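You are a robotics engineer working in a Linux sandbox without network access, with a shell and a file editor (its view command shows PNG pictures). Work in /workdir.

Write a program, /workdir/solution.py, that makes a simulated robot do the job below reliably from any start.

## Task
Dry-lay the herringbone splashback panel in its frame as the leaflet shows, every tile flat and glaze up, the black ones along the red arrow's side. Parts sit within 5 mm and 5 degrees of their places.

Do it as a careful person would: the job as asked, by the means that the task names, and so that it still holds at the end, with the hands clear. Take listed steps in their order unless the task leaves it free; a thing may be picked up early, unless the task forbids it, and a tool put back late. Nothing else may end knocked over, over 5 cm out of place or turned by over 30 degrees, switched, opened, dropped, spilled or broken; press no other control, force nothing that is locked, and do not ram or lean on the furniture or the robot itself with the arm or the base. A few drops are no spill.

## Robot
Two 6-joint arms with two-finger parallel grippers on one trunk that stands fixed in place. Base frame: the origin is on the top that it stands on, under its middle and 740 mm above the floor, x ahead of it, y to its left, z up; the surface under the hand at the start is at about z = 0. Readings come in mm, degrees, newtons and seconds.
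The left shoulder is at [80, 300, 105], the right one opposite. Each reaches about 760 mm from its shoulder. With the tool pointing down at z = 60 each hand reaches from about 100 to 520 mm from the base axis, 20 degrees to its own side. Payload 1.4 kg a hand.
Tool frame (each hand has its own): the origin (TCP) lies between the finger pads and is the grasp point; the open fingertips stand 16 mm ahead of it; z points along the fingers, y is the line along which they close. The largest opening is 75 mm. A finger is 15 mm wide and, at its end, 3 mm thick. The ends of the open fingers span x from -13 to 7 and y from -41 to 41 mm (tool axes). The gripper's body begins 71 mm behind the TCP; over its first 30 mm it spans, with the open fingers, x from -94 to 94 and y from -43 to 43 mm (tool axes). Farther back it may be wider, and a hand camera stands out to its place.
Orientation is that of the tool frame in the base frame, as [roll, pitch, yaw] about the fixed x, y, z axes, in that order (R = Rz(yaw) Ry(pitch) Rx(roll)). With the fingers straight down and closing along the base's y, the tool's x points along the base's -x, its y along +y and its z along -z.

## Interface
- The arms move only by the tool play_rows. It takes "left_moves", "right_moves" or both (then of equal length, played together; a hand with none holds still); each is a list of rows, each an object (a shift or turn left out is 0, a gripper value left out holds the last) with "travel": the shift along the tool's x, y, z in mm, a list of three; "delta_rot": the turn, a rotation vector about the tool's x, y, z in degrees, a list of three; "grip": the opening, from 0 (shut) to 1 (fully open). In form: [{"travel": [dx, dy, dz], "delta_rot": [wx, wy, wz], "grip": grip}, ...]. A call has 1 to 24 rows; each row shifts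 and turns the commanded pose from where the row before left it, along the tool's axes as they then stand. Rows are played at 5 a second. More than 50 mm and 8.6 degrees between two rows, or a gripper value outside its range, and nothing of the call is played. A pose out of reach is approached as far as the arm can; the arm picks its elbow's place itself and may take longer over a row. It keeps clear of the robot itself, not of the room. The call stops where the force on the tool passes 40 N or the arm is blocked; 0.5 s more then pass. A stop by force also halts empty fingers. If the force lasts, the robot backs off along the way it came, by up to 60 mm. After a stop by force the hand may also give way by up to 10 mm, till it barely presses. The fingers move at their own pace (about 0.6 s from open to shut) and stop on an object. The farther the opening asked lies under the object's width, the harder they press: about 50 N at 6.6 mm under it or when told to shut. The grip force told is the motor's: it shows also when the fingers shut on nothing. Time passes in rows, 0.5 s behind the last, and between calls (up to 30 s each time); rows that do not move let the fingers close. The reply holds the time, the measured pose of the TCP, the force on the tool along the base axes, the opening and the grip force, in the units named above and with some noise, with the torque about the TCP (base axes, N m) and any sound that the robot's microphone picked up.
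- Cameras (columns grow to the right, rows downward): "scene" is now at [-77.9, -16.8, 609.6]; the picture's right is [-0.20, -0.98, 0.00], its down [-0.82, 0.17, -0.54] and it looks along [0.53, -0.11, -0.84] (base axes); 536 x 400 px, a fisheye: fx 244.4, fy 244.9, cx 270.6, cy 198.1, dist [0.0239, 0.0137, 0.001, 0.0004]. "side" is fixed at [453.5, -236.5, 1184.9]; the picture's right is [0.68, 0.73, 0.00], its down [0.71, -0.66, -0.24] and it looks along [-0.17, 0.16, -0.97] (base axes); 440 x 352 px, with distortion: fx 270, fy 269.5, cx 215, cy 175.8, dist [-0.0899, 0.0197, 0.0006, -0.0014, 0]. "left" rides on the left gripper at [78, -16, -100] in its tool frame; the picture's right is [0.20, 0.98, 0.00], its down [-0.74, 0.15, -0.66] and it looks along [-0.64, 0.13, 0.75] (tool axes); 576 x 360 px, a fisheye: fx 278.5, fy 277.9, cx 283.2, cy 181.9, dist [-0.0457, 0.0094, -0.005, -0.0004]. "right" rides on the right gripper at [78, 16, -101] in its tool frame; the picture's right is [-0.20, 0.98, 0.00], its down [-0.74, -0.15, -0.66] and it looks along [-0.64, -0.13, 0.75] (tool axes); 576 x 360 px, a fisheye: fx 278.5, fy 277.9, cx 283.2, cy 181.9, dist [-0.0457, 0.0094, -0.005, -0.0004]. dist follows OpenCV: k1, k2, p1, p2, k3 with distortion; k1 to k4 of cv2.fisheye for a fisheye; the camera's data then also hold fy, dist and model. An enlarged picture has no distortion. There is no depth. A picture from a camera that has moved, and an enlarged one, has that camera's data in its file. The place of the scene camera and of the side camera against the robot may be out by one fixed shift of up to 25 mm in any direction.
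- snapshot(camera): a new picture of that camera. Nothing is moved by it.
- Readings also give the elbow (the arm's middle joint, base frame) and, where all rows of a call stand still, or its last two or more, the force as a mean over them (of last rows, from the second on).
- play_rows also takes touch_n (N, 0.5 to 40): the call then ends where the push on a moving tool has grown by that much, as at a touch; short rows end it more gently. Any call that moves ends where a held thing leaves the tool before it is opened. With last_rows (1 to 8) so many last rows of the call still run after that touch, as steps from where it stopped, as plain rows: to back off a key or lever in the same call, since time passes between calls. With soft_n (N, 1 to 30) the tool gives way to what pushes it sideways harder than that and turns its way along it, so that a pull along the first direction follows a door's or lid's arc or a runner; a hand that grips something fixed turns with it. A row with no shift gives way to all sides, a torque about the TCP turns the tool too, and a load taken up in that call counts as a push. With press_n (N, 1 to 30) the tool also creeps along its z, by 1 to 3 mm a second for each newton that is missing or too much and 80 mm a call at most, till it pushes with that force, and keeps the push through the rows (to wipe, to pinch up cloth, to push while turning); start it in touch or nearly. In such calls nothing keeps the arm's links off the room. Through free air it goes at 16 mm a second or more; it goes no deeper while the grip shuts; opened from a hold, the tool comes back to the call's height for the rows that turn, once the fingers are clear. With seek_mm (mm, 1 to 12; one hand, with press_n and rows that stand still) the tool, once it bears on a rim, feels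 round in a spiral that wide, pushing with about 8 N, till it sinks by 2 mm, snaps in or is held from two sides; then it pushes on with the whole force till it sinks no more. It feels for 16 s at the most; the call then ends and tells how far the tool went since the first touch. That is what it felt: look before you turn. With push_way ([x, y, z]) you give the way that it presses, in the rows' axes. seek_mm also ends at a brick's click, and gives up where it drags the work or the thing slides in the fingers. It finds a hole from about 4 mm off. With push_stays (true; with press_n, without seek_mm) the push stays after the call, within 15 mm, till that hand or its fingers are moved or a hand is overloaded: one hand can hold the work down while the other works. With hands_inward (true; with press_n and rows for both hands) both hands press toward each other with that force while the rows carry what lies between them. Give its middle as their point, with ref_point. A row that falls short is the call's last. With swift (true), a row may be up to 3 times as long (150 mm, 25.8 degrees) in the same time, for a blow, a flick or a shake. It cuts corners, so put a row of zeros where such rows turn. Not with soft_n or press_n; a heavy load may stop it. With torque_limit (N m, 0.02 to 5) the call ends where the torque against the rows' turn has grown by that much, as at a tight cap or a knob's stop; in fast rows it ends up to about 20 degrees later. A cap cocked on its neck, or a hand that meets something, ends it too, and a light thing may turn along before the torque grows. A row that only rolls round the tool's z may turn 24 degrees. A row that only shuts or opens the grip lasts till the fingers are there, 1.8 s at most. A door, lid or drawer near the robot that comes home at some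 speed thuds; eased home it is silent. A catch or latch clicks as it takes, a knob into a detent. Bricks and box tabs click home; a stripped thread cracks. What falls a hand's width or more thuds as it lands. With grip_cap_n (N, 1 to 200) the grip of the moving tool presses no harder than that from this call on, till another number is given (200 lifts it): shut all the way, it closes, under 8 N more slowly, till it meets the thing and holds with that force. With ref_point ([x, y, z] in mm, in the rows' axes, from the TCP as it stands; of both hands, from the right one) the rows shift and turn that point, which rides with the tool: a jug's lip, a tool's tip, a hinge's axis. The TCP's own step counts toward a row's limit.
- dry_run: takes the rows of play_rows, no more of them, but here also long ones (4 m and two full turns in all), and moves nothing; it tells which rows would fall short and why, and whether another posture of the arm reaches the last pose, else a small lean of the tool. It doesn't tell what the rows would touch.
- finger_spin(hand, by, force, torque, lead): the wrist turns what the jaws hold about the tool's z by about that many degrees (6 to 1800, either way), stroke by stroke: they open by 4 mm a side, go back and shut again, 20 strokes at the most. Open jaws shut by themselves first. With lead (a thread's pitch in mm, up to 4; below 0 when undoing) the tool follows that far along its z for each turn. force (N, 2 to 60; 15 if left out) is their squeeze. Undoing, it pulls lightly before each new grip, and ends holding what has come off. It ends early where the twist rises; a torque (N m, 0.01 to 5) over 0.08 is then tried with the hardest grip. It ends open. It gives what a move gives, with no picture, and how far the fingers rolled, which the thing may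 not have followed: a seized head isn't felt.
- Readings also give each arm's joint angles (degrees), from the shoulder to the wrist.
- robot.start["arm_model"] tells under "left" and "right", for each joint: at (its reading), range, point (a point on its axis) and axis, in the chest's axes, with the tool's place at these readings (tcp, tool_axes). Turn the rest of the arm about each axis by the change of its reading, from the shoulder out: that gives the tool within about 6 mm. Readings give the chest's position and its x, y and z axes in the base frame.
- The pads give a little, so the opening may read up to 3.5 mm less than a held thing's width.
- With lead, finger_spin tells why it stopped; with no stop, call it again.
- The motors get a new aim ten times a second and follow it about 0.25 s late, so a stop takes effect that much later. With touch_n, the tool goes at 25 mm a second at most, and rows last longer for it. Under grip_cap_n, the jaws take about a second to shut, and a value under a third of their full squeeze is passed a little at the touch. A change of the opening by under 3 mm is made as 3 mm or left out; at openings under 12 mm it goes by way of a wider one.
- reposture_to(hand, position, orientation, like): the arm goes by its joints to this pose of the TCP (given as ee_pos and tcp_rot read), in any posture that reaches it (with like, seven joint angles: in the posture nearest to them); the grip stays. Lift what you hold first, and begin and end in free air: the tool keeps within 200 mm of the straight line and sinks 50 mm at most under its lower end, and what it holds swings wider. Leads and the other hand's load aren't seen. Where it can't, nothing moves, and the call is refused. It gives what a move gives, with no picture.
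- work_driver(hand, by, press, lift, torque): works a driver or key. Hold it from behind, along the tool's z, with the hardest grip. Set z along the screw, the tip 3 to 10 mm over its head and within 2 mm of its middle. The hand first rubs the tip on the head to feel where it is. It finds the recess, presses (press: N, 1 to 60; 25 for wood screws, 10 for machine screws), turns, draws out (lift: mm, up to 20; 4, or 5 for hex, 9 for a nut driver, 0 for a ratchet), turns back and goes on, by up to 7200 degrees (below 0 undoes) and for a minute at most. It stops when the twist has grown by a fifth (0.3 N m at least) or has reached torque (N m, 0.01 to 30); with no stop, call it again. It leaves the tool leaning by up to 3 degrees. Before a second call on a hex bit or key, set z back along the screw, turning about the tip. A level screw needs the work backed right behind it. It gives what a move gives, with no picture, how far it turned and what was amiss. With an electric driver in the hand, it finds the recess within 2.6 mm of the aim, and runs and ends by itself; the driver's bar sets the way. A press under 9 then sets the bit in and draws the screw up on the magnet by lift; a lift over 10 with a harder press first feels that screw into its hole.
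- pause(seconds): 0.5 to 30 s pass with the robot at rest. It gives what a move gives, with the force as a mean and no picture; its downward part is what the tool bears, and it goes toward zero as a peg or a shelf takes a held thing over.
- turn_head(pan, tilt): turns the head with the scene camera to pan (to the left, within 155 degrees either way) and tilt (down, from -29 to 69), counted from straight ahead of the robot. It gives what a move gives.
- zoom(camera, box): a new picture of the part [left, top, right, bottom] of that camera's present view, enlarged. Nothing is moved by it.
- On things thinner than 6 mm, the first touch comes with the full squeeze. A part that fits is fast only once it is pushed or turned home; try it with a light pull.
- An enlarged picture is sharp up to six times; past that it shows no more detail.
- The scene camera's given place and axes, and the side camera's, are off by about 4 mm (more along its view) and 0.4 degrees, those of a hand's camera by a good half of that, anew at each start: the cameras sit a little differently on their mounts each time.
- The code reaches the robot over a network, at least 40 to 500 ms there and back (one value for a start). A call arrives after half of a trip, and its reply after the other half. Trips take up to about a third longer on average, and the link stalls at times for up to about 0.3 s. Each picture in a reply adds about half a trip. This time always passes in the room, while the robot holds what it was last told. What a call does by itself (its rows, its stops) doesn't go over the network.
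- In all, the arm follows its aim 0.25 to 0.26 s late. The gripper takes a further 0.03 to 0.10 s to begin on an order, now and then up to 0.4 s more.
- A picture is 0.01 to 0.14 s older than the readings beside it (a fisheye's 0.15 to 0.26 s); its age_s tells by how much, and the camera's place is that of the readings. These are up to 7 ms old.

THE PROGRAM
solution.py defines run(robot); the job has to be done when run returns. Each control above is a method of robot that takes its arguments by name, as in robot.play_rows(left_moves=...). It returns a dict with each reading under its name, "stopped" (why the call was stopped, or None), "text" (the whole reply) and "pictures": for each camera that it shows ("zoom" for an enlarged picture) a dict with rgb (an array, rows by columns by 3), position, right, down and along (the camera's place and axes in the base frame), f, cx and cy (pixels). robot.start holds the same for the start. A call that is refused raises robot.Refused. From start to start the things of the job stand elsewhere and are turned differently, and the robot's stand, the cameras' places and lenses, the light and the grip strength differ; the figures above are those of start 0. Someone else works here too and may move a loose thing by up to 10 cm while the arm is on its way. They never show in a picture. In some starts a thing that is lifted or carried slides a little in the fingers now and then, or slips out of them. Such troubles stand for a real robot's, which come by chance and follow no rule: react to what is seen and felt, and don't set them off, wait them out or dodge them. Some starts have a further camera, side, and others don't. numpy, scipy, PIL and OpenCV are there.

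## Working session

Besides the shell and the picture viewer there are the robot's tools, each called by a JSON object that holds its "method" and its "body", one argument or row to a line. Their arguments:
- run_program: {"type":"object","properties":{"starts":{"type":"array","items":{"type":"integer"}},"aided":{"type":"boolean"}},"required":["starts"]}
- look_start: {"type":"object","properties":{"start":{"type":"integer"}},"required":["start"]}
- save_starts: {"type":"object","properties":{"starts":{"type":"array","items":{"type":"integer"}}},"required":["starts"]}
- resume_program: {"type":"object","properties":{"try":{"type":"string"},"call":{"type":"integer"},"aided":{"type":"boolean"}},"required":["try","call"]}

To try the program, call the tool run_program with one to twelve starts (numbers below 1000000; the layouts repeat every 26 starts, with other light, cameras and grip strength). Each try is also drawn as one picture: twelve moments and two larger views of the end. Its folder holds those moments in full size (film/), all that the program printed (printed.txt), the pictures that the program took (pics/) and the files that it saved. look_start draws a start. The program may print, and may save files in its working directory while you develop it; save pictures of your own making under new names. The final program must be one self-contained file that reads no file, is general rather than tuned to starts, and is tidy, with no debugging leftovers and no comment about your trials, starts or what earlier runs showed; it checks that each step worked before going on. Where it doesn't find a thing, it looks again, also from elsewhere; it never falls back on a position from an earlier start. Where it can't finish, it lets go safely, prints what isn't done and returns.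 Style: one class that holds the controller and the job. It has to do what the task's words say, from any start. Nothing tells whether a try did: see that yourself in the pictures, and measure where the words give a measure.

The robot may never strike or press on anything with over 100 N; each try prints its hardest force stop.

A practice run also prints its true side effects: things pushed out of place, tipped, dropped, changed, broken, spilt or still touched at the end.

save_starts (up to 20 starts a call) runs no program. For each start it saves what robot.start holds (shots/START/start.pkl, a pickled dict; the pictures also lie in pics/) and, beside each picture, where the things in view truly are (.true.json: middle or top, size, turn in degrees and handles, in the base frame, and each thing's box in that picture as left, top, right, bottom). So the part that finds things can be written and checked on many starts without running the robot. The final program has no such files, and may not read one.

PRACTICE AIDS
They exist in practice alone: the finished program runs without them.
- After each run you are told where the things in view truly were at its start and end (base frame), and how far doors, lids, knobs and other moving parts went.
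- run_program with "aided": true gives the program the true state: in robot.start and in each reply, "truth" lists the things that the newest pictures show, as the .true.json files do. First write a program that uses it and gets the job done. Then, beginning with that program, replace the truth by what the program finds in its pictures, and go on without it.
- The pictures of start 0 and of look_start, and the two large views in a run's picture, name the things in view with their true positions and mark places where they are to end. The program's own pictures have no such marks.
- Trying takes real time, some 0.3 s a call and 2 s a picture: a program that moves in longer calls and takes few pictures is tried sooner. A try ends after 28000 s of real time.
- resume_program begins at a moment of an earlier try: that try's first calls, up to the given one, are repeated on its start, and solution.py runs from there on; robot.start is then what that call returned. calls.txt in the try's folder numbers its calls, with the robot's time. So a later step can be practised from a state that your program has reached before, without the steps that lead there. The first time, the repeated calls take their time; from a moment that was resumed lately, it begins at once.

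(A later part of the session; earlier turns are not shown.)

```bash
cd /workdir; cut -c1-420 runs/005_start18/printed.txt | grep -v -e ^left -e ^chest -e ^head; cat runs/005_start18/calls.txt | cut -c1-150; cd runs/005_start18/pics; python3 -c "
import cv2,glob,numpy as np
f=sorted(glob.glob('*zoom*.png'));print(f)
i=[cv2.imread(x) for x in f];print([x.shape for x in i])
cv2.imwrite('/workdir/pics/z.png',np.vstack([np.hstack(i[0:3]),np.hstack(i[3:6])]))
g=[cv2.imread(x) for x in sorted(glob.glob('*right*.png'))[1:]]
cv2.imwrite('/workdir/pics/z2.png',np.vstack([np.hstack(g),np.hstack(i[6:9])]))
"
```

```text
1.0677647590637207 time: 4.8
right_ee_pos: [331.9, -100.6, 150.0]
right_tcp_rot: [179.7, 0.2, 179.8]
right_force: [2.7, 2.9, 2.0]
right_wrist_torque: [-0.08, 0.06, -0.07]
right_width: 75.1
right_grasp_force: 0.2
right_joint angles: [32.2, 23.1, 0.0, 70.9, 85.7, 89.9, 32.4]
right_elbow: [165.0, -234.2, 348.0]
right joints allow a turn about the tool's z of: [80.0, -160.0]
[331.6, -100.3, 149.8] [179.8, 0.2, 179.9] [0.0, 0.1, 0.4]
0.8153972625732422
{'position': array([252.5, -83.7, 250.7]), 'right': array([0.2056, 0.9786, 0.0043]), 'down': array([ 0.7358, -0.1575,  0.6586]), 'along': array([ 0.6452, -0.1323, -0.7524]), 'f': 395.7, 'cx': 283.1, 'cy': 455.1, 'age_s': 0.2, 'rgb': (576, 576, 3)}
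1.2075517177581787 time: 9.8
right_ee_pos: [414.3, -380.0, 60.1]
right_tcp_rot: [-179.6, -0.1, 179.7]
right_force: [-6.5, 0.9, -2.0]
right_wrist_torque: [-0.06, 0.03, -0.09]
right_width: 75.1
right_grasp_force: 0.1
right_joint angles: [-11.2, 31.0, 0.0, 79.8, 69.2, 90.4, -11.0]
right_elbow: [213.1, -330.1, 331.0]
right joints allow a turn about the tool's z of: [130.0, -110.0]
[414.3, -380.0, 60.2] [-179.6, -0.1, 179.7] [-2.2, 0.5, -1.0]
0.6965539455413818
{'position': array([ 335.8, -362. ,  160.9]), 'right': array([ 0.2089,  0.9779, -0.0063]), 'down': array([ 0.7376, -0.1533,  0.6576]), 'along': array([ 0.6421, -0.142 , -0.7534]), 'f': 395.7, 'cx': 283.1, 'cy': 455.1, 'age_s': 0.203, 'rgb': (576, 576, 3)}
1.4257707595825195 time: 15.1
right_ee_pos: [415.4, -380.2, 28.6]
right_tcp_rot: [179.8, 0.1, -90.5]
right_force: [-3.3, 1.6, 0.3]
right_wrist_torque: [-0.02, -0.05, -0.03]
right_width: 75.1
right_grasp_force: 0.0
right_joint angles: [-5.9, 22.2, 0.0, 100.3, 57.8, 89.9, -95.4]
right_elbow: [178.9, -311.9, 350.0]
right joints allow a turn about the tool's z of: [220.0, -20.0]
[415.0, -379.7, 28.6] [179.7, 0.1, -90.3] [-0.2, -0.4, 0.1]
0.8051443099975586
{'position': array([ 398.6, -457.4,  129.7]), 'right': array([-0.9779,  0.2091,  0.0048]), 'down': array([0.1607, 0.7367, 0.6569]), 'along': array([ 0.1339,  0.6431, -0.754 ]), 'f': 395.7, 'cx': 283.1, 'cy': 455.1, 'age_s': 0.204, 'rgb': (576, 576, 3)}
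{'stopped': None, 'text': 'right hand would fall short: row 1, 2 (row 1: joint 6 at its end (1 is at the shoulder); short by 1.0 mm and 68.0 degrees; another posture of the arm reaches the last pose)', 'right hand would fall short': 'row 1, 2 (row 1: joint 6 at its end (1 is at the shoulder); short by 1.0 mm and 68.0 degrees; another posture of the arm reaches the last pose)', 'truth': [{'name': 'black pencil tile', 
1 0.2 s zoom
2 0.6 s zoom
3 1.0 s zoom
4 1.4 s zoom
5 1.8 s zoom
6 2.1 s zoom
7 4.8 s play_rows
8 6.1 s pause
9 6.3 s snapshot
10 6.7 s zoom
11 9.8 s play_rows
12 11.1 s pause
13 11.3 s snapshot
14 11.7 s zoom
15 15.1 s play_rows
16 16.4 s pause
17 16.6 s snapshot
18 17.0 s zoom
19 17.4 s dry_run
['001_zoom.png', '002_zoom.png', '003_zoom.png', '004_zoom.png', '005_zoom.png', '006_zoom.png', '011_zoom.png', '016_zoom.png', '021_zoom.png']
[(536, 536, 3), (536, 536, 3), (536, 536, 3), (536, 536, 3), (536, 536, 3), (536, 536, 3), (576, 576, 3), (576, 576, 3), (576, 576, 3)]
```

View /workdir/pics/z.png

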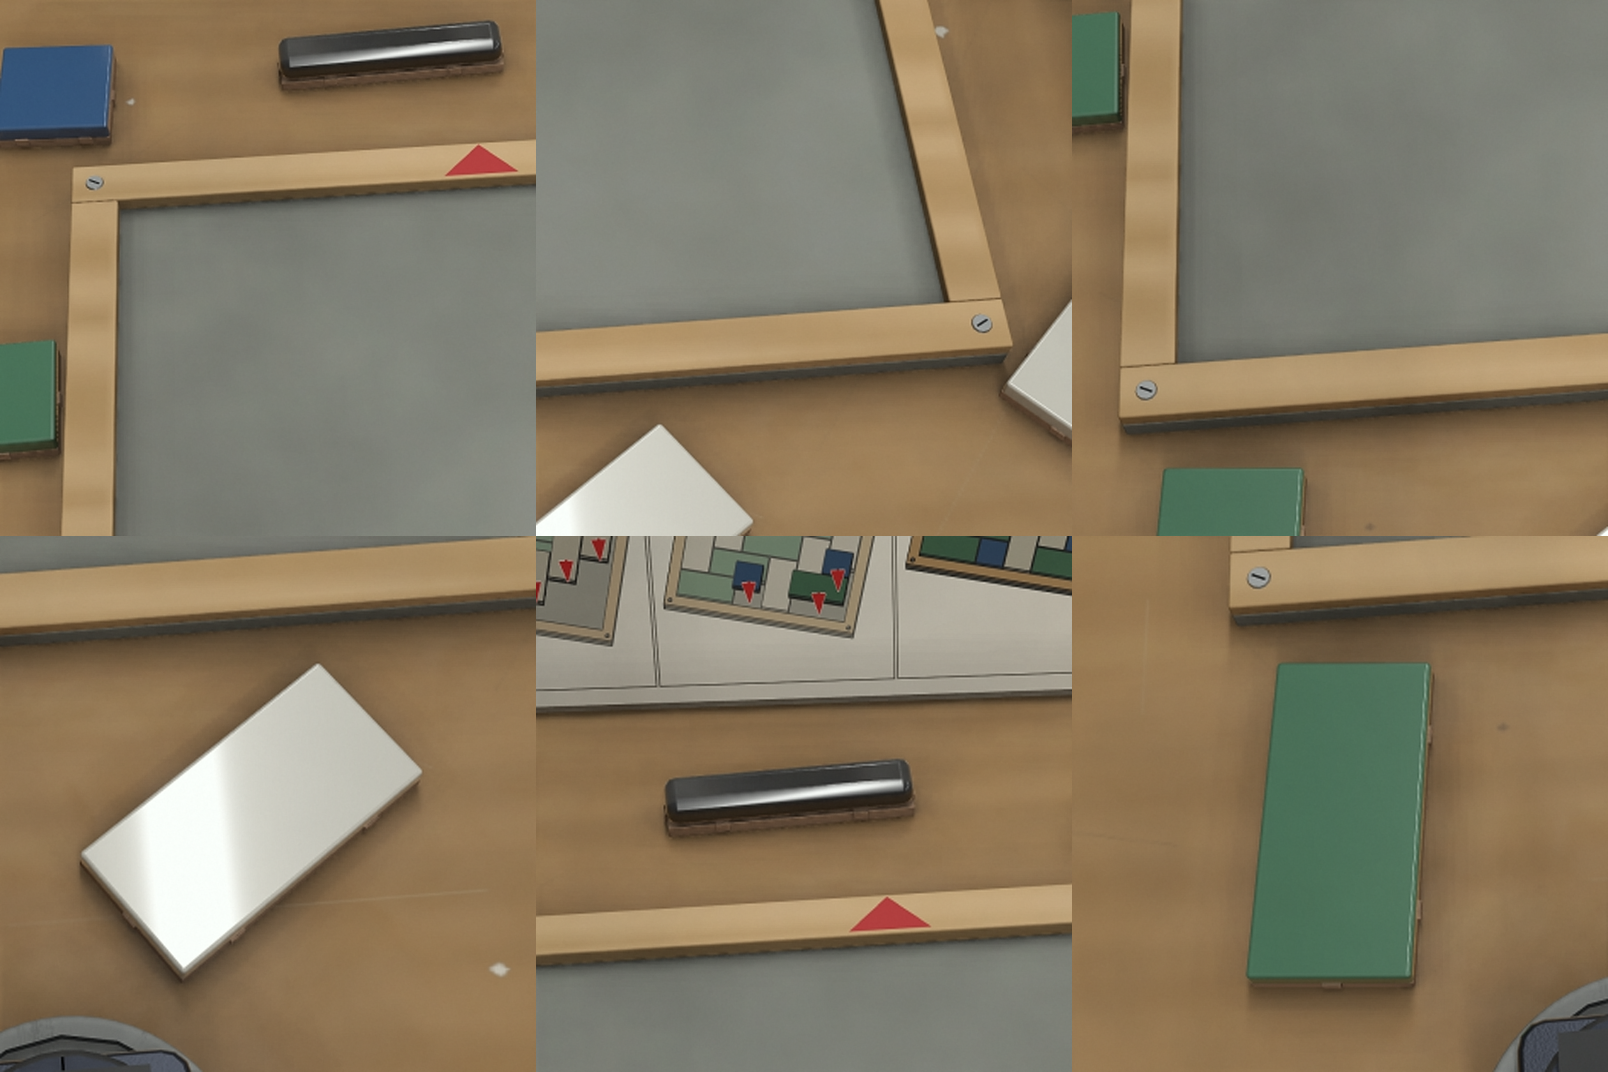

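View /workdir/pics/z2.png

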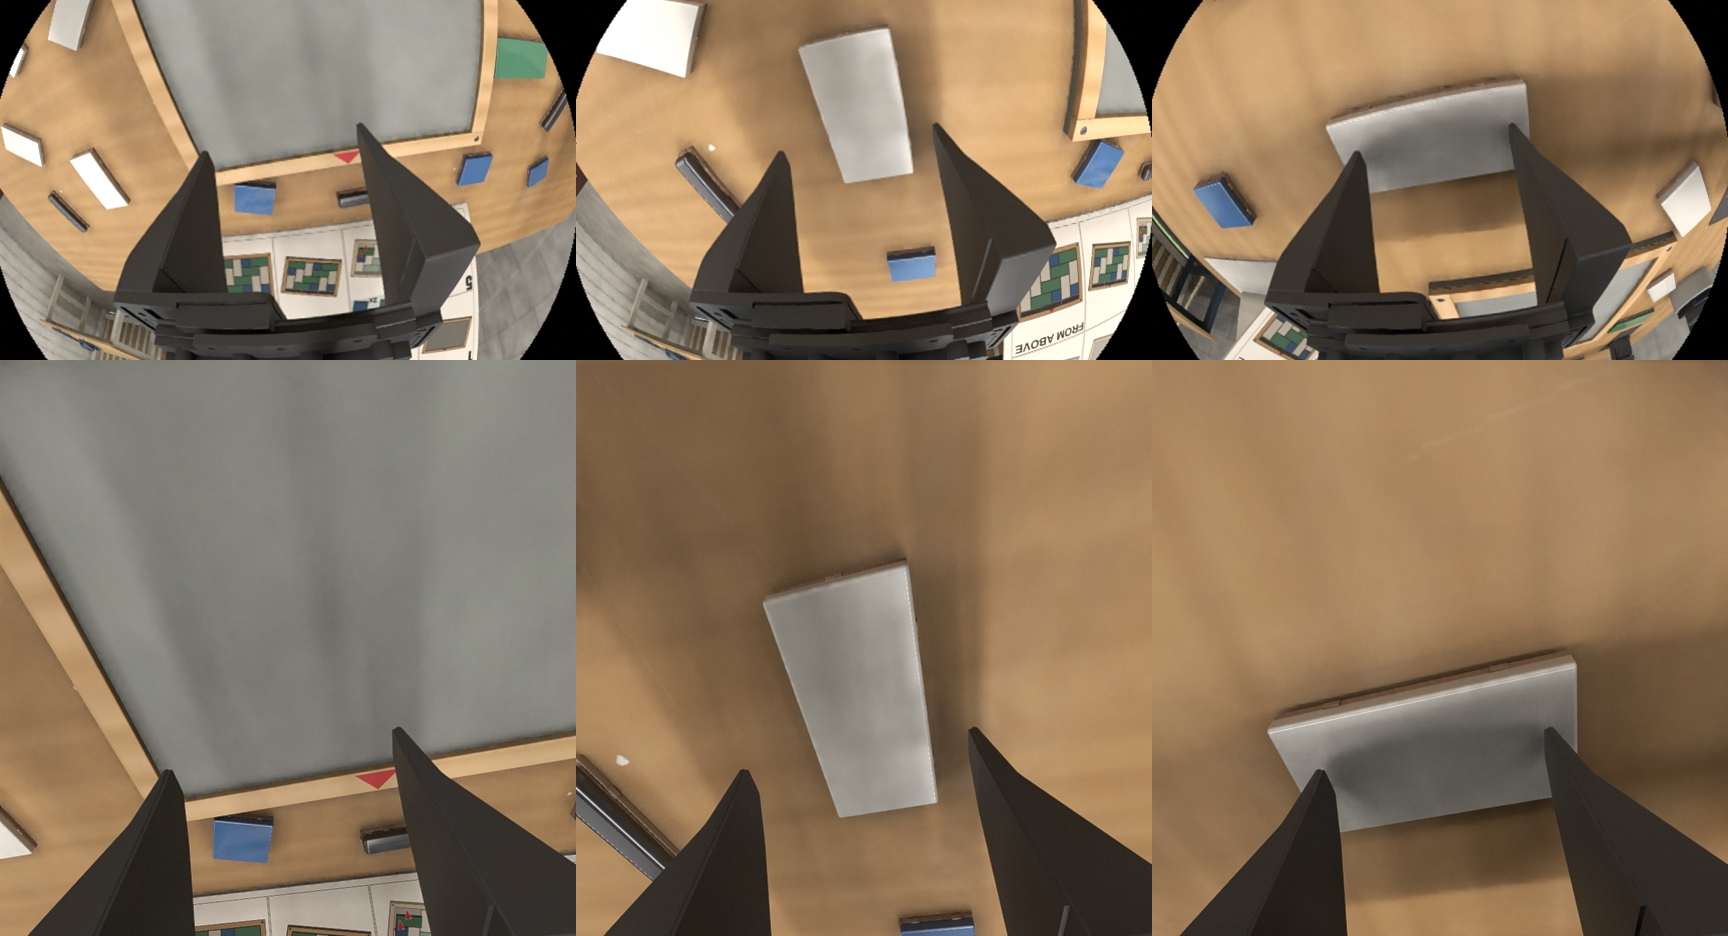

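```bash
cd /workdir; ls runs/005_start18/pics | grep png | tr '\n' ' '; sed -n 1,24p runs/005_start18/printed.txt | cut -c1-300; cat runs/005_start18/pics/001_zoom.json; cat runs/005_start18/pics/010*.json
```

```text
000_left.png 000_right.png 000_scene.png 000_side.png 001_zoom.png 002_zoom.png 003_zoom.png 004_zoom.png 005_zoom.png 006_zoom.png 010_right.png 011_zoom.png 014_right.png 016_zoom.png 020_right.png 021_zoom.png 1.0677647590637207 time: 4.8
left_ee_pos: [396.7, 296.8, 113.8]
left_tcp_rot: [-179.8, -1.5, 179.9]
left_force: [-0.3, -0.1, -0.1]
left_wrist_torque: [-0.02, -0.01, -0.01]
left_width: 75.1
left_grasp_force: 0.1
left_joint angles: [0.4, 25.8, 0.0, 75.7, 80.0, 89.8, 0.3]
left_elbow: [195.0, 299.0, 342.9]
right_ee_pos: [331.9, -100.6, 150.0]
right_tcp_rot: [179.7, 0.2, 179.8]
right_force: [2.7, 2.9, 2.0]
right_wrist_torque: [-0.08, 0.06, -0.07]
right_width: 75.1
right_grasp_force: 0.2
right_joint angles: [32.2, 23.1, 0.0, 70.9, 85.7, 89.9, 32.4]
right_elbow: [165.0, -234.2, 348.0]
right joints allow a turn about the tool's z of: [80.0, -160.0]
chest position: [-0.0, 0.1, 105.1]
chest axes: [[1.0, 0.0, 0.0], [0.0, 1.0, 0.0], [0.0, 0.0, 1.0]]
head pan, tilt: [-4.3, 62.1] []
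[331.6, -100.3, 149.8] [179.8, 0.2, 179.9] [0.0, 0.1, 0.4]
0.8153972625732422
{'position': array([252.5, -83.7, 250.7]), 'right': array([0.2056, 0.9786, 0.0043]), 'down': array([ 0.7358, -0.1575,  0.6586]), 'along': array([ 0.6452, -0.1323, -0.7524]), 'f': 395.7, 'cx': 283.1, 'cy': 455.1, 'age_s': 0.2, 'rgb': (576, 576, 3)}
{"position": [-83.7, -5.7, 602.9], "right": [-0.0746, -0.9972, 0.0], "down": [-0.8814, 0.0659, -0.4678], "along": [0.4665, -0.0349, -0.8838], "f": 1797.5, "cx": 465.1, "cy": 595.5, "age_s": 0.197}{"position": [252.5, -83.7, 250.7], "right": [0.2056, 0.9786, 0.0043], "down": [0.7358, -0.1575, 0.6586], "along": [0.6452, -0.1323, -0.7524], "f": 278.5, "cx": 283.2, "cy": 181.9, "fy": 277.9, "dist": [-0.0457, 0.0094, -0.005, -0.0004], "model": "fisheye", "age_s": 0.212}
```

```bash
cd /workdir; cat > util.py <<'E'
import numpy as np, cv2, time, pickle
from scipy.spatial.transform import Rotation as Rot
def pose(r,h):
    return np.array(r[h+'_ee_pos'],float), Rot.from_euler('xyz',r[h+'_tcp_rot'],degrees=True).as_matrix()
def down(yaw,lean=0):
    return Rot.from_euler('xyz',[180,0,180+yaw],degrees=True).as_matrix()@Rot.from_euler('y',lean,degrees=True).as_matrix()
def rows(p0,R0,p1,R1,step=30,**kw):
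    rv=Rot.from_matrix(R0.T@R1).as_rotvec()
    n=int(max(1,np.ceil(np.linalg.norm(p1-p0)/step),np.ceil(np.degrees(np.linalg.norm(rv))/8)))
    out=[];R=R0
    for i in range(n):
        out.append(dict(travel=(R.T@(p1-p0)/n).tolist(),delta_rot=np.degrees(rv/n).tolist(),**kw))
        R=R@Rot.from_rotvec(rv/n).as_matrix()
    return out
E
cat util.py > solution.py; cat >> solution.py <<'E'
def run(robot):
    r=robot.start
    robot.zoom(camera='scene',box=[205,110,355,260])
    for box in ([210,130,260,180],[300,125,350,175],[210,180,260,230],[300,175,350,225]):
        robot.zoom(camera='scene',box=box)
    p,R=pose(r,'right')
    # close views: frame corner, white tile, pencil
    for tgt,yaw,lean,boxes in (([440,-230,45],60,0,[[200,30,380,210]]),([420,-140,35],0,0,[[200,30,380,210]]),([417,-379,32],0,0,[[200,0,380,180]]),([417,-379,32],90,0,[[160,50,280,170],[270,50,390,170]]),([464,-520,36],0,0,[[200,0,380,180]]),([464,-520,36],-80,0,[[160,50,280,170],[270,50,390,170]])):
        p1=np.array(tgt,float);R1=down(yaw,lean)
        up=np.array([0,0,30.])
        r=robot.play_rows(right_moves=rows(p,R,p+up,R)+rows(p+up,R,p1+up,R1)+rows(p1+up,R1,p1,R1))
        p,R=p1,R1
        print(r['stopped'],r['right_ee_pos'],r['right_tcp_rot'],r['right_force'])
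        robot.snapshot(camera='right')
        for b in boxes: robot.zoom(camera='right',box=b)
E
```

```text
(no output)
```

{"method": "run_program", "body": {
  "starts": [18]
}}

```text
start 18: the program ran to its end; ended at 13 s after 25 calls; force stops 0; side effects: none; picture: runs/006_start18/film.png
truly, at the start (base frame, mm): black pencil tile middle [519.0, -15.0, 8.0], turned -88.0 degrees; black pencil tile middle [464.0, -520.0, 8.0], turned 9.0 degrees; black pencil tile middle [406.0, 297.0, 8.0], turned -34.0 degrees; square blue tile middle [604.0, -365.0, 6.0], turned -91.0 degrees; white tile middle [417.0, -379.0, 6.0], turned 0.0 degrees; white tile middle [190.0, -275.0, 6.0], turned -45.0 degrees; square blue tile middle [494.0, -168.0, 6.0], turned -110.0 degrees; green tile middle [359.0, 493.0, 6.0], turned -131.0 degrees; green tile middle [341.0, 182.0, 6.0], turned 91.0 degrees; green tile middle [172.0, 437.0, 6.0], turned -94.0 degrees; green tile middle [260.0, 315.0, 6.0], turned 109.0 degrees; white tile middle [307.0, -508.0, 6.0], turned 52.0 degrees; white tile middle [158.0, -421.0, 6.0], turned 21.0 degrees; white tile middle [117.0, -65.0, 6.0], turned 125.0 degrees; square blue tile middle [545.0, 305.0, 6.0], turned -159.0 degrees; square blue tile middle [507.0, 136.0, 6.0], turned -92.0 degrees
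truly, at the end (base frame, mm): black pencil tile middle [519.0, -15.0, 8.0], turned -88.0 degrees; black pencil tile middle [464.0, -520.0, 8.0], turned 9.0 degrees; black pencil tile middle [406.0, 297.0, 8.0], turned -34.0 degrees; square blue tile middle [604.0, -365.0, 6.0], turned -91.0 degrees; white tile middle [417.0, -379.0, 6.0], turned 0.0 degrees; white tile middle [190.0, -275.0, 6.0], turned -45.0 degrees; square blue tile middle [494.0, -168.0, 6.0], turned -110.0 degrees; green tile middle [359.0, 493.0, 6.0], turned -131.0 degrees; green tile middle [341.0, 182.0, 6.0], turned 91.0 degrees; green tile middle [172.0, 437.0, 6.0], turned -94.0 degrees; green tile middle [260.0, 315.0, 6.0], turned 109.0 degrees; white tile middle [307.0, -508.0, 6.0], turned 52.0 degrees; white tile middle [158.0, -421.0, 6.0], turned 21.0 degrees; white tile middle [117.0, -65.0, 6.0], turned 125.0 degrees; square blue tile middle [545.0, 305.0, 6.0], turned -159.0 degrees; square blue tile middle [507.0, 136.0, 6.0], turned -92.0 degrees
None [396.2, -298.2, 145.3] [179.8, -1.7, 179.9] [-6.2, -0.2, -3.0]
None [396.2, -298.2, 145.7] [179.8, -1.7, 179.9] [-1.1, 1.0, -0.5]
None [396.3, -298.1, 146.5] [179.8, -1.4, 179.9] [1.2, 1.9, 0.7]
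None [396.1, -298.2, 147.2] [179.8, -1.3, 179.9] [2.5, 0.4, 1.1]
None [395.2, -298.2, 148.2] [179.8, -1.1, 179.9] [1.1, 0.0, 0.9]
None [394.5, -298.3, 150.0] [179.8, -0.8, 179.9] [2.1, 0.3, 0.4]
```

```bash
cd /workdir; cat > kin.py <<'E'
import numpy as np,pickle
from scipy.spatial.transform import Rotation as Rot
np.set_printoptions(precision=2,suppress=True,linewidth=160)
def rot(ax,a):
    return Rot.from_rotvec(np.array(ax)/np.linalg.norm(ax)*np.radians(a)).as_matrix()
def zero_model(m):
    # bring model to q=0
    R=np.eye(3);t=np.zeros(3);out=[]
    for i in (0,1,3,4,5,6):
        p=R@np.array(m['point'][i])+t;a=R@np.array(m['axis'][i])
        out.append((p,a))
        Ri=rot(a,-m['at'][i]); R,t=Ri@R,Ri@(t-p)+p
    return out,R@np.array(m['tcp'])+t,R@np.array(m['tool_axes']).T
if __name__=='__main__':
  for s in (0,5,6):
    d=pickle.load(open(f'shots/{s}/start.pkl','rb'))
    for h in('left','right'):
        o,t,R=zero_model(d['arm_model'][h])
        print(s,h,d['arm_model'][h]['range'])
        for p,a in o: print('  ',p,a)
        print('  ',t,R.tolist().__repr__()[:0],R.round(3).tolist())
E
python3 kin.py
```

```text
0 left [[-148.0, 173.0], [-88.0, 118.0], [0.0, 0.0], [2.0, 175.0], [-88.0, 88.0], [2.0, 178.0], [-118.0, 118.0]]
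   [ 60.  300.  -40.9] [ 0.  0. -1.]
   [ 80.   299.93   0.  ] [0. 1. 0.]
   [ 80.   299.95 264.02] [ 0.  1. -0.]
   [ 20.04 300.04 509.04] [ 0.  1. -0.]
   [-19.46 299.97 583.01] [-1.  0.  0.]
   [ 20.03 264.68 583.02] [ 0.  1. -0.]
   [ 64.01 133.69 583.03]  [[1.0, 0.0, -0.0], [-0.0, 0.0, -1.0], [-0.0, 1.0, 0.0]]
0 right [[-148.0, 173.0], [-88.0, 118.0], [0.0, 0.0], [2.0, 175.0], [-88.0, 88.0], [2.0, 178.0], [-118.0, 118.0]]
   [  60.  -300.   -40.9] [0. 0. 1.]
   [  80.   -300.03    0.  ] [0. 1. 0.]
   [  80.   -299.95  263.99] [ 0.  1. -0.]
   [  19.93 -300.01  508.97] [0. 1. 0.]
   [ -19.58 -299.94  582.94] [ 1. -0.  0.]
   [  19.89 -264.57  583.02] [0. 1. 0.]
   [  63.9  -133.64  583.03]  [[1.0, 0.0, 0.0], [-0.0, 0.0, 1.0], [0.0, -1.0, 0.0]]
5 left [[-148.0, 173.0], [-88.0, 118.0], [0.0, 0.0], [2.0, 175.0], [-88.0, 88.0], [2.0, 178.0], [-118.0, 118.0]]
   [ 60.  300.  -40.9] [ 0.  0. -1.]
   [ 80.04 299.94  -0.  ] [0. 1. 0.]
   [ 80.04 299.99 263.98] [ 0.  1. -0.]
   [ 19.97 299.92 508.97] [0. 1. 0.]
   [-19.49 299.98 583.05] [-1. -0.  0.]
   [ 19.99 264.76 583.03] [-0.  1. -0.]
   [ 64.01 133.73 583.04]  [[1.0, 0.0, 0.0], [0.0, 0.0, -1.0], [-0.0, 1.0, 0.0]]
5 right [[-148.0, 173.0], [-88.0, 118.0], [0.0, 0.0], [2.0, 175.0], [-88.0, 88.0], [2.0, 178.0], [-118.0, 118.0]]
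   [  60.  -300.   -40.9] [0. 0. 1.]
   [  80.   -299.93    0.  ] [0. 1. 0.]
   [  80.01 -299.98  264.08] [ 0.  1. -0.]
   [  20.02 -299.99  509.06] [ 0.  1. -0.]
   [ -19.45 -300.02  583.1 ] [ 1. -0. -0.]
   [  20.   -264.71  583.08] [0. 1. 0.]
   [  64.04 -133.71  583.1 ]  [[1.0, -0.0, 0.0], [-0.0, 0.0, 1.0], [-0.0, -1.0, 0.0]]
6 left [[-148.0, 173.0], [-88.0, 118.0], [0.0, 0.0], [2.0, 175.0], [-88.0, 88.0], [2.0, 178.0], [-118.0, 118.0]]
   [ 60.  300.  -40.9] [ 0.  0. -1.]
   [ 80.   300.02   0.  ] [0. 1. 0.]
   [ 80.04 299.93 264.02] [ 0.  1. -0.]
   [ 20.03 300.   508.92] [ 0.  1. -0.]
   [-19.56 300.04 582.94] [-1.  0. -0.]
   [ 20.03 264.76 582.96] [0. 1. 0.]
   [ 64.01 133.79 582.96]  [[1.0, -0.0, -0.0], [-0.0, -0.0, -1.0], [-0.0, 1.0, -0.0]]
6 right [[-148.0, 173.0], [-88.0, 118.0], [0.0, 0.0], [2.0, 175.0], [-88.0, 88.0], [2.0, 178.0], [-118.0, 118.0]]
   [  60.  -300.   -40.9] [0. 0. 1.]
   [  79.99 -300.02    0.  ] [-0.  1.  0.]
   [  80.   -300.01  264.05] [-0.  1. -0.]
   [  20.01 -299.97  509.1 ] [-0.  1. -0.]
   [ -19.49 -299.99  583.06] [1. 0. 0.]
   [  20.07 -264.64  583.13] [-0.  1.  0.]
   [  63.97 -133.64  583.1 ]  [[1.0, 0.0, -0.0], [0.0, 0.0, 1.0], [0.0, -1.0, 0.0]]
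```

```bash
cd /workdir; cat util.py > solution.py; cat >> solution.py <<'E'
def run(robot):
    r=robot.start
    p,R=pose(r,'right')
    # close views: frame corner, white tile, pencil
    for tgt,yaw,lean,boxes in (([440,-230,45],60,0,[[200,30,380,210],[0,0,576,360]]),([420,-140,35],0,0,[[200,30,380,210],[100,0,476,250]]),([400,-190,36],20,0,[[200,30,380,210]]),([417,-379,32],0,0,[[200,0,380,180]]),([417,-379,32],90,0,[[160,50,280,170],[270,50,390,170]]),([464,-520,36],0,0,[[200,0,380,180]]),([464,-520,36],-80,0,[[160,50,280,170],[270,50,390,170]])):
        p1=np.array(tgt,float);R1=down(yaw,lean)
        up=np.array([0,0,15.])
        rr=rows(p,R,p+up,R)+rows(p+up,R,p1+up,R1)+rows(p1+up,R1,p1,R1)
        for i in range(0,len(rr),24): r=robot.play_rows(right_moves=rr[i:i+24])
        p,R=p1,R1
        print(r['stopped'],r['right_ee_pos'],r['right_tcp_rot'],r['right_force'],[k for k in r if k not in robot.start])
        robot.snapshot(camera='right')
        for b in boxes: robot.zoom(camera='right',box=b)
E
```

```text
(no output)
```

{"method": "run_program", "body": {
  "starts": [18],
  "aided": true
}}

```text
start 18: the program ran to its end; ended at 25 s after 25 calls; force stops 0; side effects: none; picture: runs/007_start18/film.png
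truly, at the start (base frame, mm): black pencil tile middle [519.0, -15.0, 8.0], turned -88.0 degrees; black pencil tile middle [464.0, -520.0, 8.0], turned 9.0 degrees; black pencil tile middle [406.0, 297.0, 8.0], turned -34.0 degrees; square blue tile middle [604.0, -365.0, 6.0], turned -91.0 degrees; white tile middle [417.0, -379.0, 6.0], turned 0.0 degrees; white tile middle [190.0, -275.0, 6.0], turned -45.0 degrees; square blue tile middle [494.0, -168.0, 6.0], turned -110.0 degrees; green tile middle [359.0, 493.0, 6.0], turned -131.0 degrees; green tile middle [341.0, 182.0, 6.0], turned 91.0 degrees; green tile middle [172.0, 437.0, 6.0], turned -94.0 degrees; green tile middle [260.0, 315.0, 6.0], turned 109.0 degrees; white tile middle [307.0, -508.0, 6.0], turned 52.0 degrees; white tile middle [158.0, -421.0, 6.0], turned 21.0 degrees; white tile middle [117.0, -65.0, 6.0], turned 125.0 degrees; square blue tile middle [545.0, 305.0, 6.0], turned -159.0 degrees; square blue tile middle [507.0, 136.0, 6.0], turned -92.0 degrees
truly, at the end (base frame, mm): black pencil tile middle [519.0, -15.0, 8.0], turned -88.0 degrees; black pencil tile middle [464.0, -520.0, 8.0], turned 9.0 degrees; black pencil tile middle [406.0, 297.0, 8.0], turned -34.0 degrees; square blue tile middle [604.0, -365.0, 6.0], turned -91.0 degrees; white tile middle [417.0, -379.0, 6.0], turned 0.0 degrees; white tile middle [190.0, -275.0, 6.0], turned -45.0 degrees; square blue tile middle [512.0, -229.0, 6.0], turned -110.0 degrees; green tile middle [359.0, 493.0, 6.0], turned -131.0 degrees; green tile middle [341.0, 182.0, 6.0], turned 91.0 degrees; green tile middle [172.0, 437.0, 6.0], turned -94.0 degrees; green tile middle [260.0, 315.0, 6.0], turned 109.0 degrees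; white tile middle [307.0, -508.0, 6.0], turned 52.0 degrees; white tile middle [158.0, -421.0, 6.0], turned 21.0 degrees; white tile middle [117.0, -65.0, 6.0], turned 125.0 degrees; square blue tile middle [545.0, 305.0, 6.0], turned -159.0 degrees; square blue tile middle [507.0, 136.0, 6.0], turned -92.0 degrees
None [440.6, -230.7, 46.6] [-179.9, 0.3, -120.3] [-0.8, -0.5, 0.8] ["right joints allow a turn about the tool's z of"]
None [421.4, -139.7, 38.2] [179.8, 0.3, -179.7] [0.4, -0.8, 1.3] ["right joints allow a turn about the tool's z of"]
None [399.7, -190.1, 35.2] [179.8, -0.3, -160.0] [-3.8, -1.9, -0.5] ["right joints allow a turn about the tool's z of"]
None [417.2, -379.3, 33.7] [-180.0, 0.4, 179.9] [-2.9, 0.1, 0.0] ["right joints allow a turn about the tool's z of"]
None [417.0, -380.0, 33.6] [-179.9, 0.0, -90.2] [-5.9, 0.3, -1.5] ["right joints allow a turn about the tool's z of"]
None [461.9, -516.3, 52.7] [-179.7, 0.4, -177.7] [-4.6, 2.8, -0.9] ['right hand out of reach, approached as far as the arm can', "right joints allow a turn about the tool's z of"]
None [459.6, -515.1, 53.0] [-179.9, -0.1, -177.9] [0.0, -0.5, 0.1] ['right hand out of reach, approached as far as the arm can', "right joints allow a turn about the tool's z of"]
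```

```bash
cd /workdir; cat > tile.py <<'E'
import cv2,sys,numpy as np
def mont(ims,cols=3,size=None):
    H=max(i.shape[0] for i in ims);W=max(i.shape[1] for i in ims)
    g=[cv2.copyMakeBorder(i,0,H-i.shape[0],0,W-i.shape[1],0) for i in ims]
    while len(g)%cols:g.append(g[0]*0)
    m=np.vstack([np.hstack(g[i:i+cols]) for i in range(0,len(g),cols)])
    if size: m=cv2.resize(m,None,fx=size,fy=size,interpolation=cv2.INTER_AREA)
    return m
if __name__=='__main__':
    ims=[]
    for f in sys.argv[3:]:
        i=cv2.imread(f);cv2.putText(i,f.split('/')[-1][:-4],(5,20),0,0.6,(0,255,255),1);ims.append(i)
    cv2.imwrite('/workdir/pics/z.png',mont(ims,int(sys.argv[1]),float(sys.argv[2])))
E
python3 tile.py 4 0.85 runs/007_start18/pics/*zoom.png; for f in runs/007_start18/pics/*zoom.json; do python3 -c "
import json;d=json.load(open('$f'));print('$f'[-13:],d['f'],d['cx'],d['cy'])"; done
```

```text
003_zoom.json 748.7 263.9 493.1
004_zoom.json 134.3 287.8 287.8
008_zoom.json 748.7 263.9 493.1
009_zoom.json 269.2 275.5 387.8
012_zoom.json 748.7 263.9 493.1
016_zoom.json 692.5 264.0 580.6
019_zoom.json 1094.5 584.2 622.7
020_zoom.json 1122.8 65.0 623.9
024_zoom.json 692.5 264.0 580.6
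028_zoom.json 1094.5 584.2 622.7
029_zoom.json 1122.8 65.0 623.9
```

View /workdir/pics/z.png

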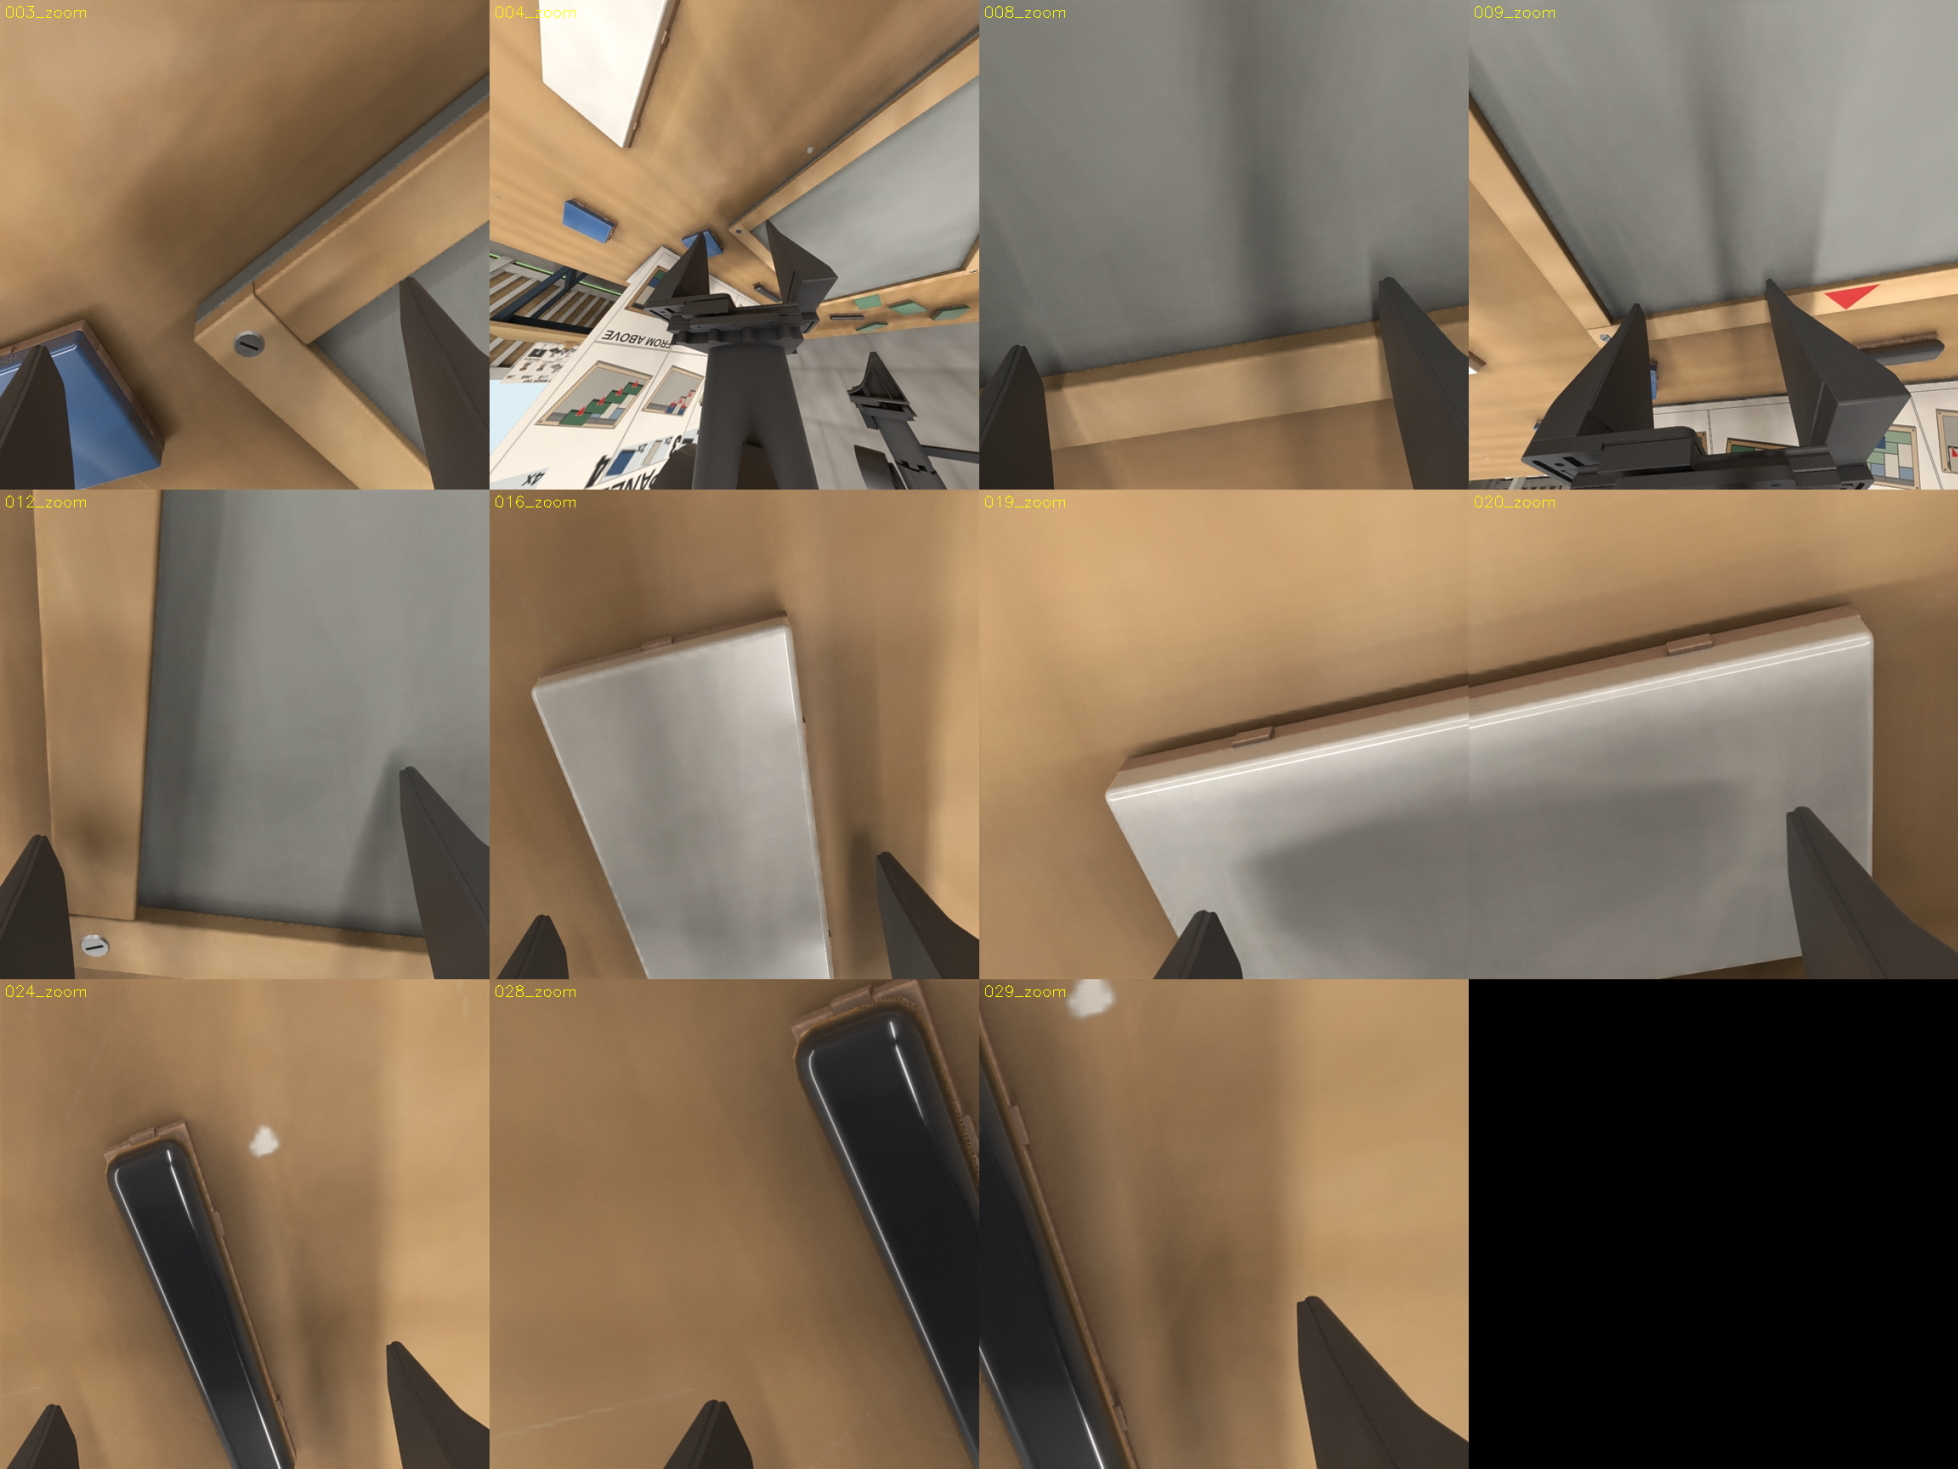

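```bash
cd /workdir; cat > meas.py <<'E'
import cv2,json,numpy as np
np.set_printoptions(precision=2,suppress=True,linewidth=160)
def load(f):
    d=json.load(open(f+'.json'));d['rgb']=cv2.imread(f+'.png')[:,:,::-1].copy()
    d['R']=np.array([d['right'],d['down'],d['along']]).T;d['C']=np.array(d['position'],float);return d
def ortho(d,x0,x1,y0,y1,z,s):
    X,Y=np.meshgrid(np.arange(x1,x0,-1/s),np.arange(y1,y0,-1/s),indexing='ij')
    P=np.stack([X,Y,X*0+z],-1)-d['C'];c=P@d['R']
    u=d['f']*c[...,0]/c[...,2]+d['cx'];v=d['f']*c[...,1]/c[...,2]+d['cy']
    return cv2.remap(d['rgb'],u.astype('f4'),v.astype('f4'),cv2.INTER_CUBIC)
def back(d,u,v,z):
    r=d['R']@np.array([(u-d['cx'])/d['f'],(v-d['cy'])/d['f'],1]);return d['C']+r*(z-d['C'][2])/r[2]
E
python3 tile.py 3 1 runs/006_start18/pics/00[1-5]_zoom.png
```

```text
(no output)
```

View /workdir/pics/z.png

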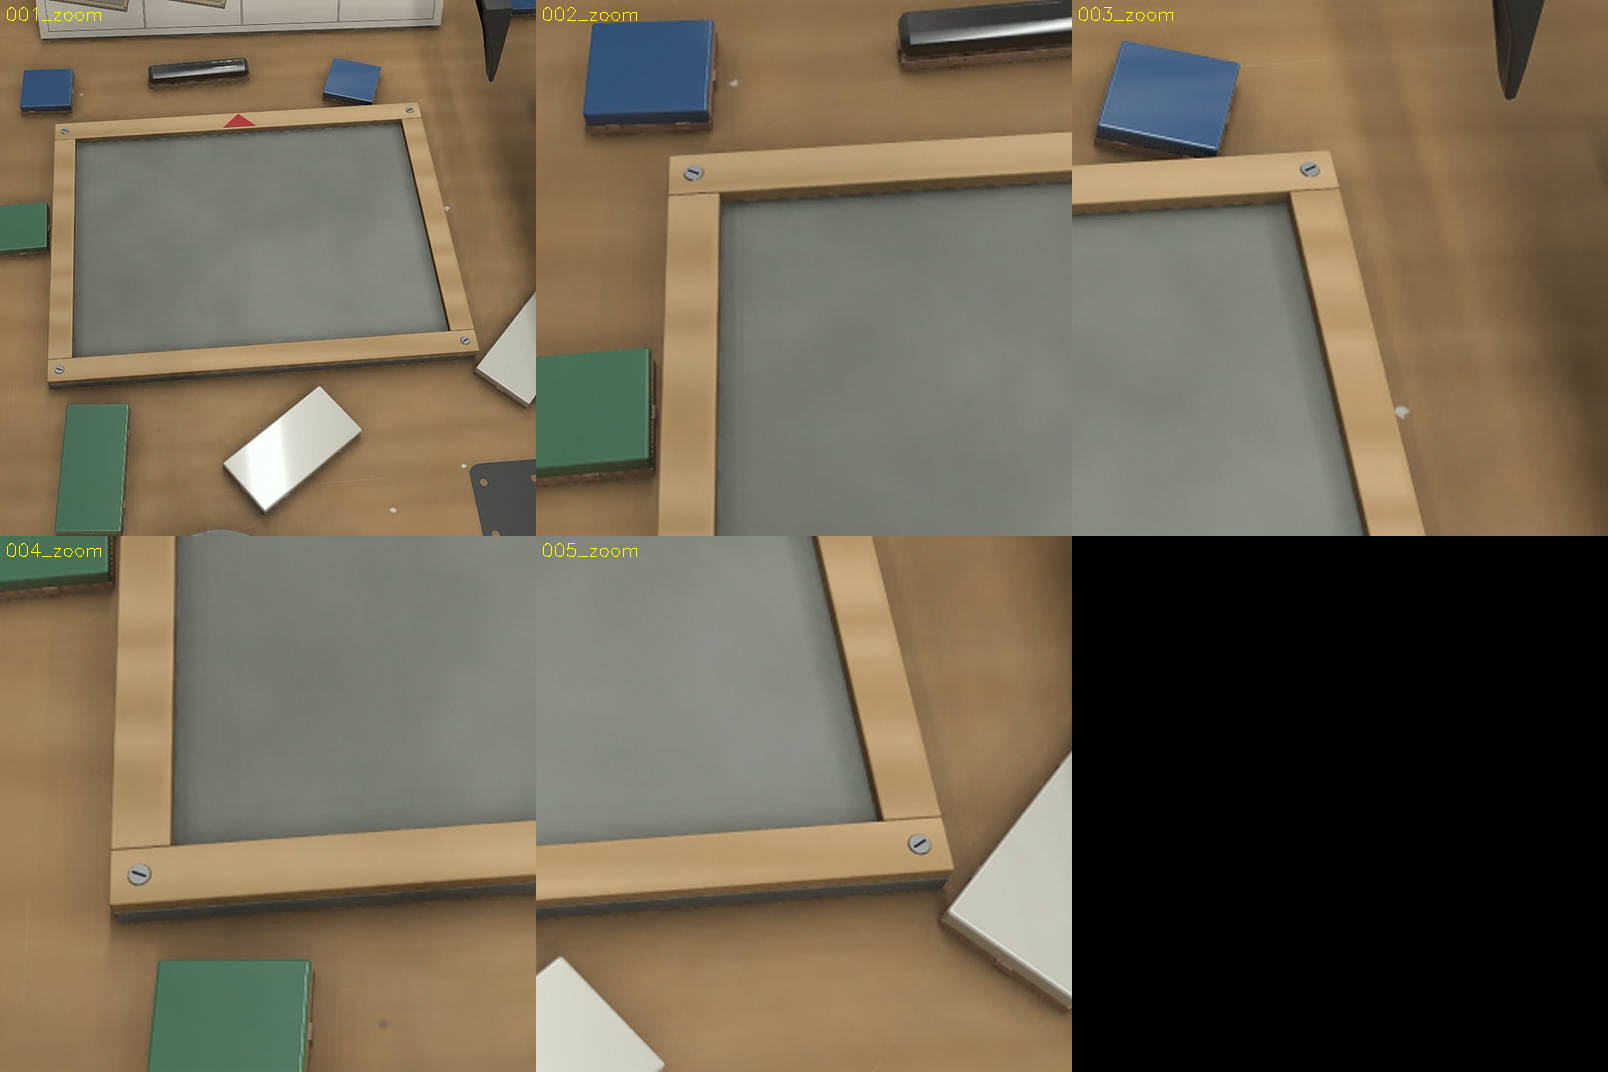

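```bash
cd /workdir; cat > m1.py <<'E'
from meas import *
D=[load(f'runs/006_start18/pics/00{i}_zoom') for i in range(1,6)]
o=[(0,0),(536,0),(1072,0),(0,536),(536,536)]
def b(i,u,v,z): return back(D[i],u-o[i][0],v-o[i][1],z)
for z in (14,17):
  I=[b(1,720,193,z),b(2,1290,191,z),b(4,883,821,z),b(3,171,846,z)]
  O=[b(1,670,156,z),b(2,1329,151,z),b(4,953,868,z),b(3,110,907,z)]
  S=[b(1,693.5,173,z),b(2,1309.5,170,z),b(4,919.5,844.5,z),b(3,139,874.5,z)]
  for n,Q in (('in',I),('out',O),('screw',S)):
    print(z,n,np.array(Q)[:,:2].ravel(),[round(np.linalg.norm(Q[i]-Q[(i+1)%4]),1) for i in range(4)])
for n,Q in (('blue507,136',[b(1,592,21,11.5),b(1,714,20,11.5),b(1,710,115,11.5),b(1,583,116,11.5)]),('blue494,-168',[b(2,1121,41,11.5),b(2,1240,63,11.5),b(2,1219,146,11.5),b(2,1097,122,11.5)]),('white117,-65',[b(0,319,386,11.5),b(0,362,430,11.5),b(0,265,511,11.5),b(0,223,464,11.5)]),('green',[b(0,67,404,11.5),b(0,129,404,11.5),b(0,123,531,11.5),b(0,56,531,11.5)])):
    print(n,np.mean(Q,0),[round(np.linalg.norm(Q[i]-Q[(i+1)%4]),1) for i in range(4)])
E
python3 m1.py
```

```text
14 in [ 424.92  102.22  426.6  -203.88  201.42 -204.94  200.1   101.47] [np.float64(306.1), np.float64(225.2), np.float64(306.4), np.float64(224.8)]
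14 out [ 444.48  121.51  445.42 -222.41  182.73 -224.28  179.97  120.54] [np.float64(343.9), np.float64(262.7), np.float64(344.8), np.float64(264.5)]
14 screw [ 435.42  112.4   436.45 -213.18  191.98 -215.16  190.7   111.58] [np.float64(325.6), np.float64(244.5), np.float64(326.7), np.float64(244.7)]
17 in [ 422.33  101.67  424.   -202.87  199.97 -203.92  198.65  100.92] [np.float64(304.5), np.float64(224.0), np.float64(304.8), np.float64(223.7)]
17 out [ 441.79  120.87  442.72 -221.31  181.37 -223.16  178.63  119.89] [np.float64(342.2), np.float64(261.4), np.float64(343.1), np.float64(263.2)]
17 screw [ 432.78  111.8   433.8  -212.12  190.58 -214.09  189.3   110.98] [np.float64(323.9), np.float64(243.2), np.float64(325.1), np.float64(243.5)]
blue507,136 [492.72 131.2   11.5 ] [np.float64(48.7), np.float64(49.8), np.float64(49.2), np.float64(49.8)]
blue494,-168 [ 482.6  -165.69   11.5 ] [np.float64(48.4), np.float64(45.4), np.float64(48.5), np.float64(44.9)]
white117,-65 [113.96 -66.95  11.5 ] [np.float64(48.1), np.float64(98.2), np.float64(47.1), np.float64(98.6)]
green [110.61  84.06  11.5 ] [np.float64(48.4), np.float64(98.4), np.float64(48.5), np.float64(98.4)]
```

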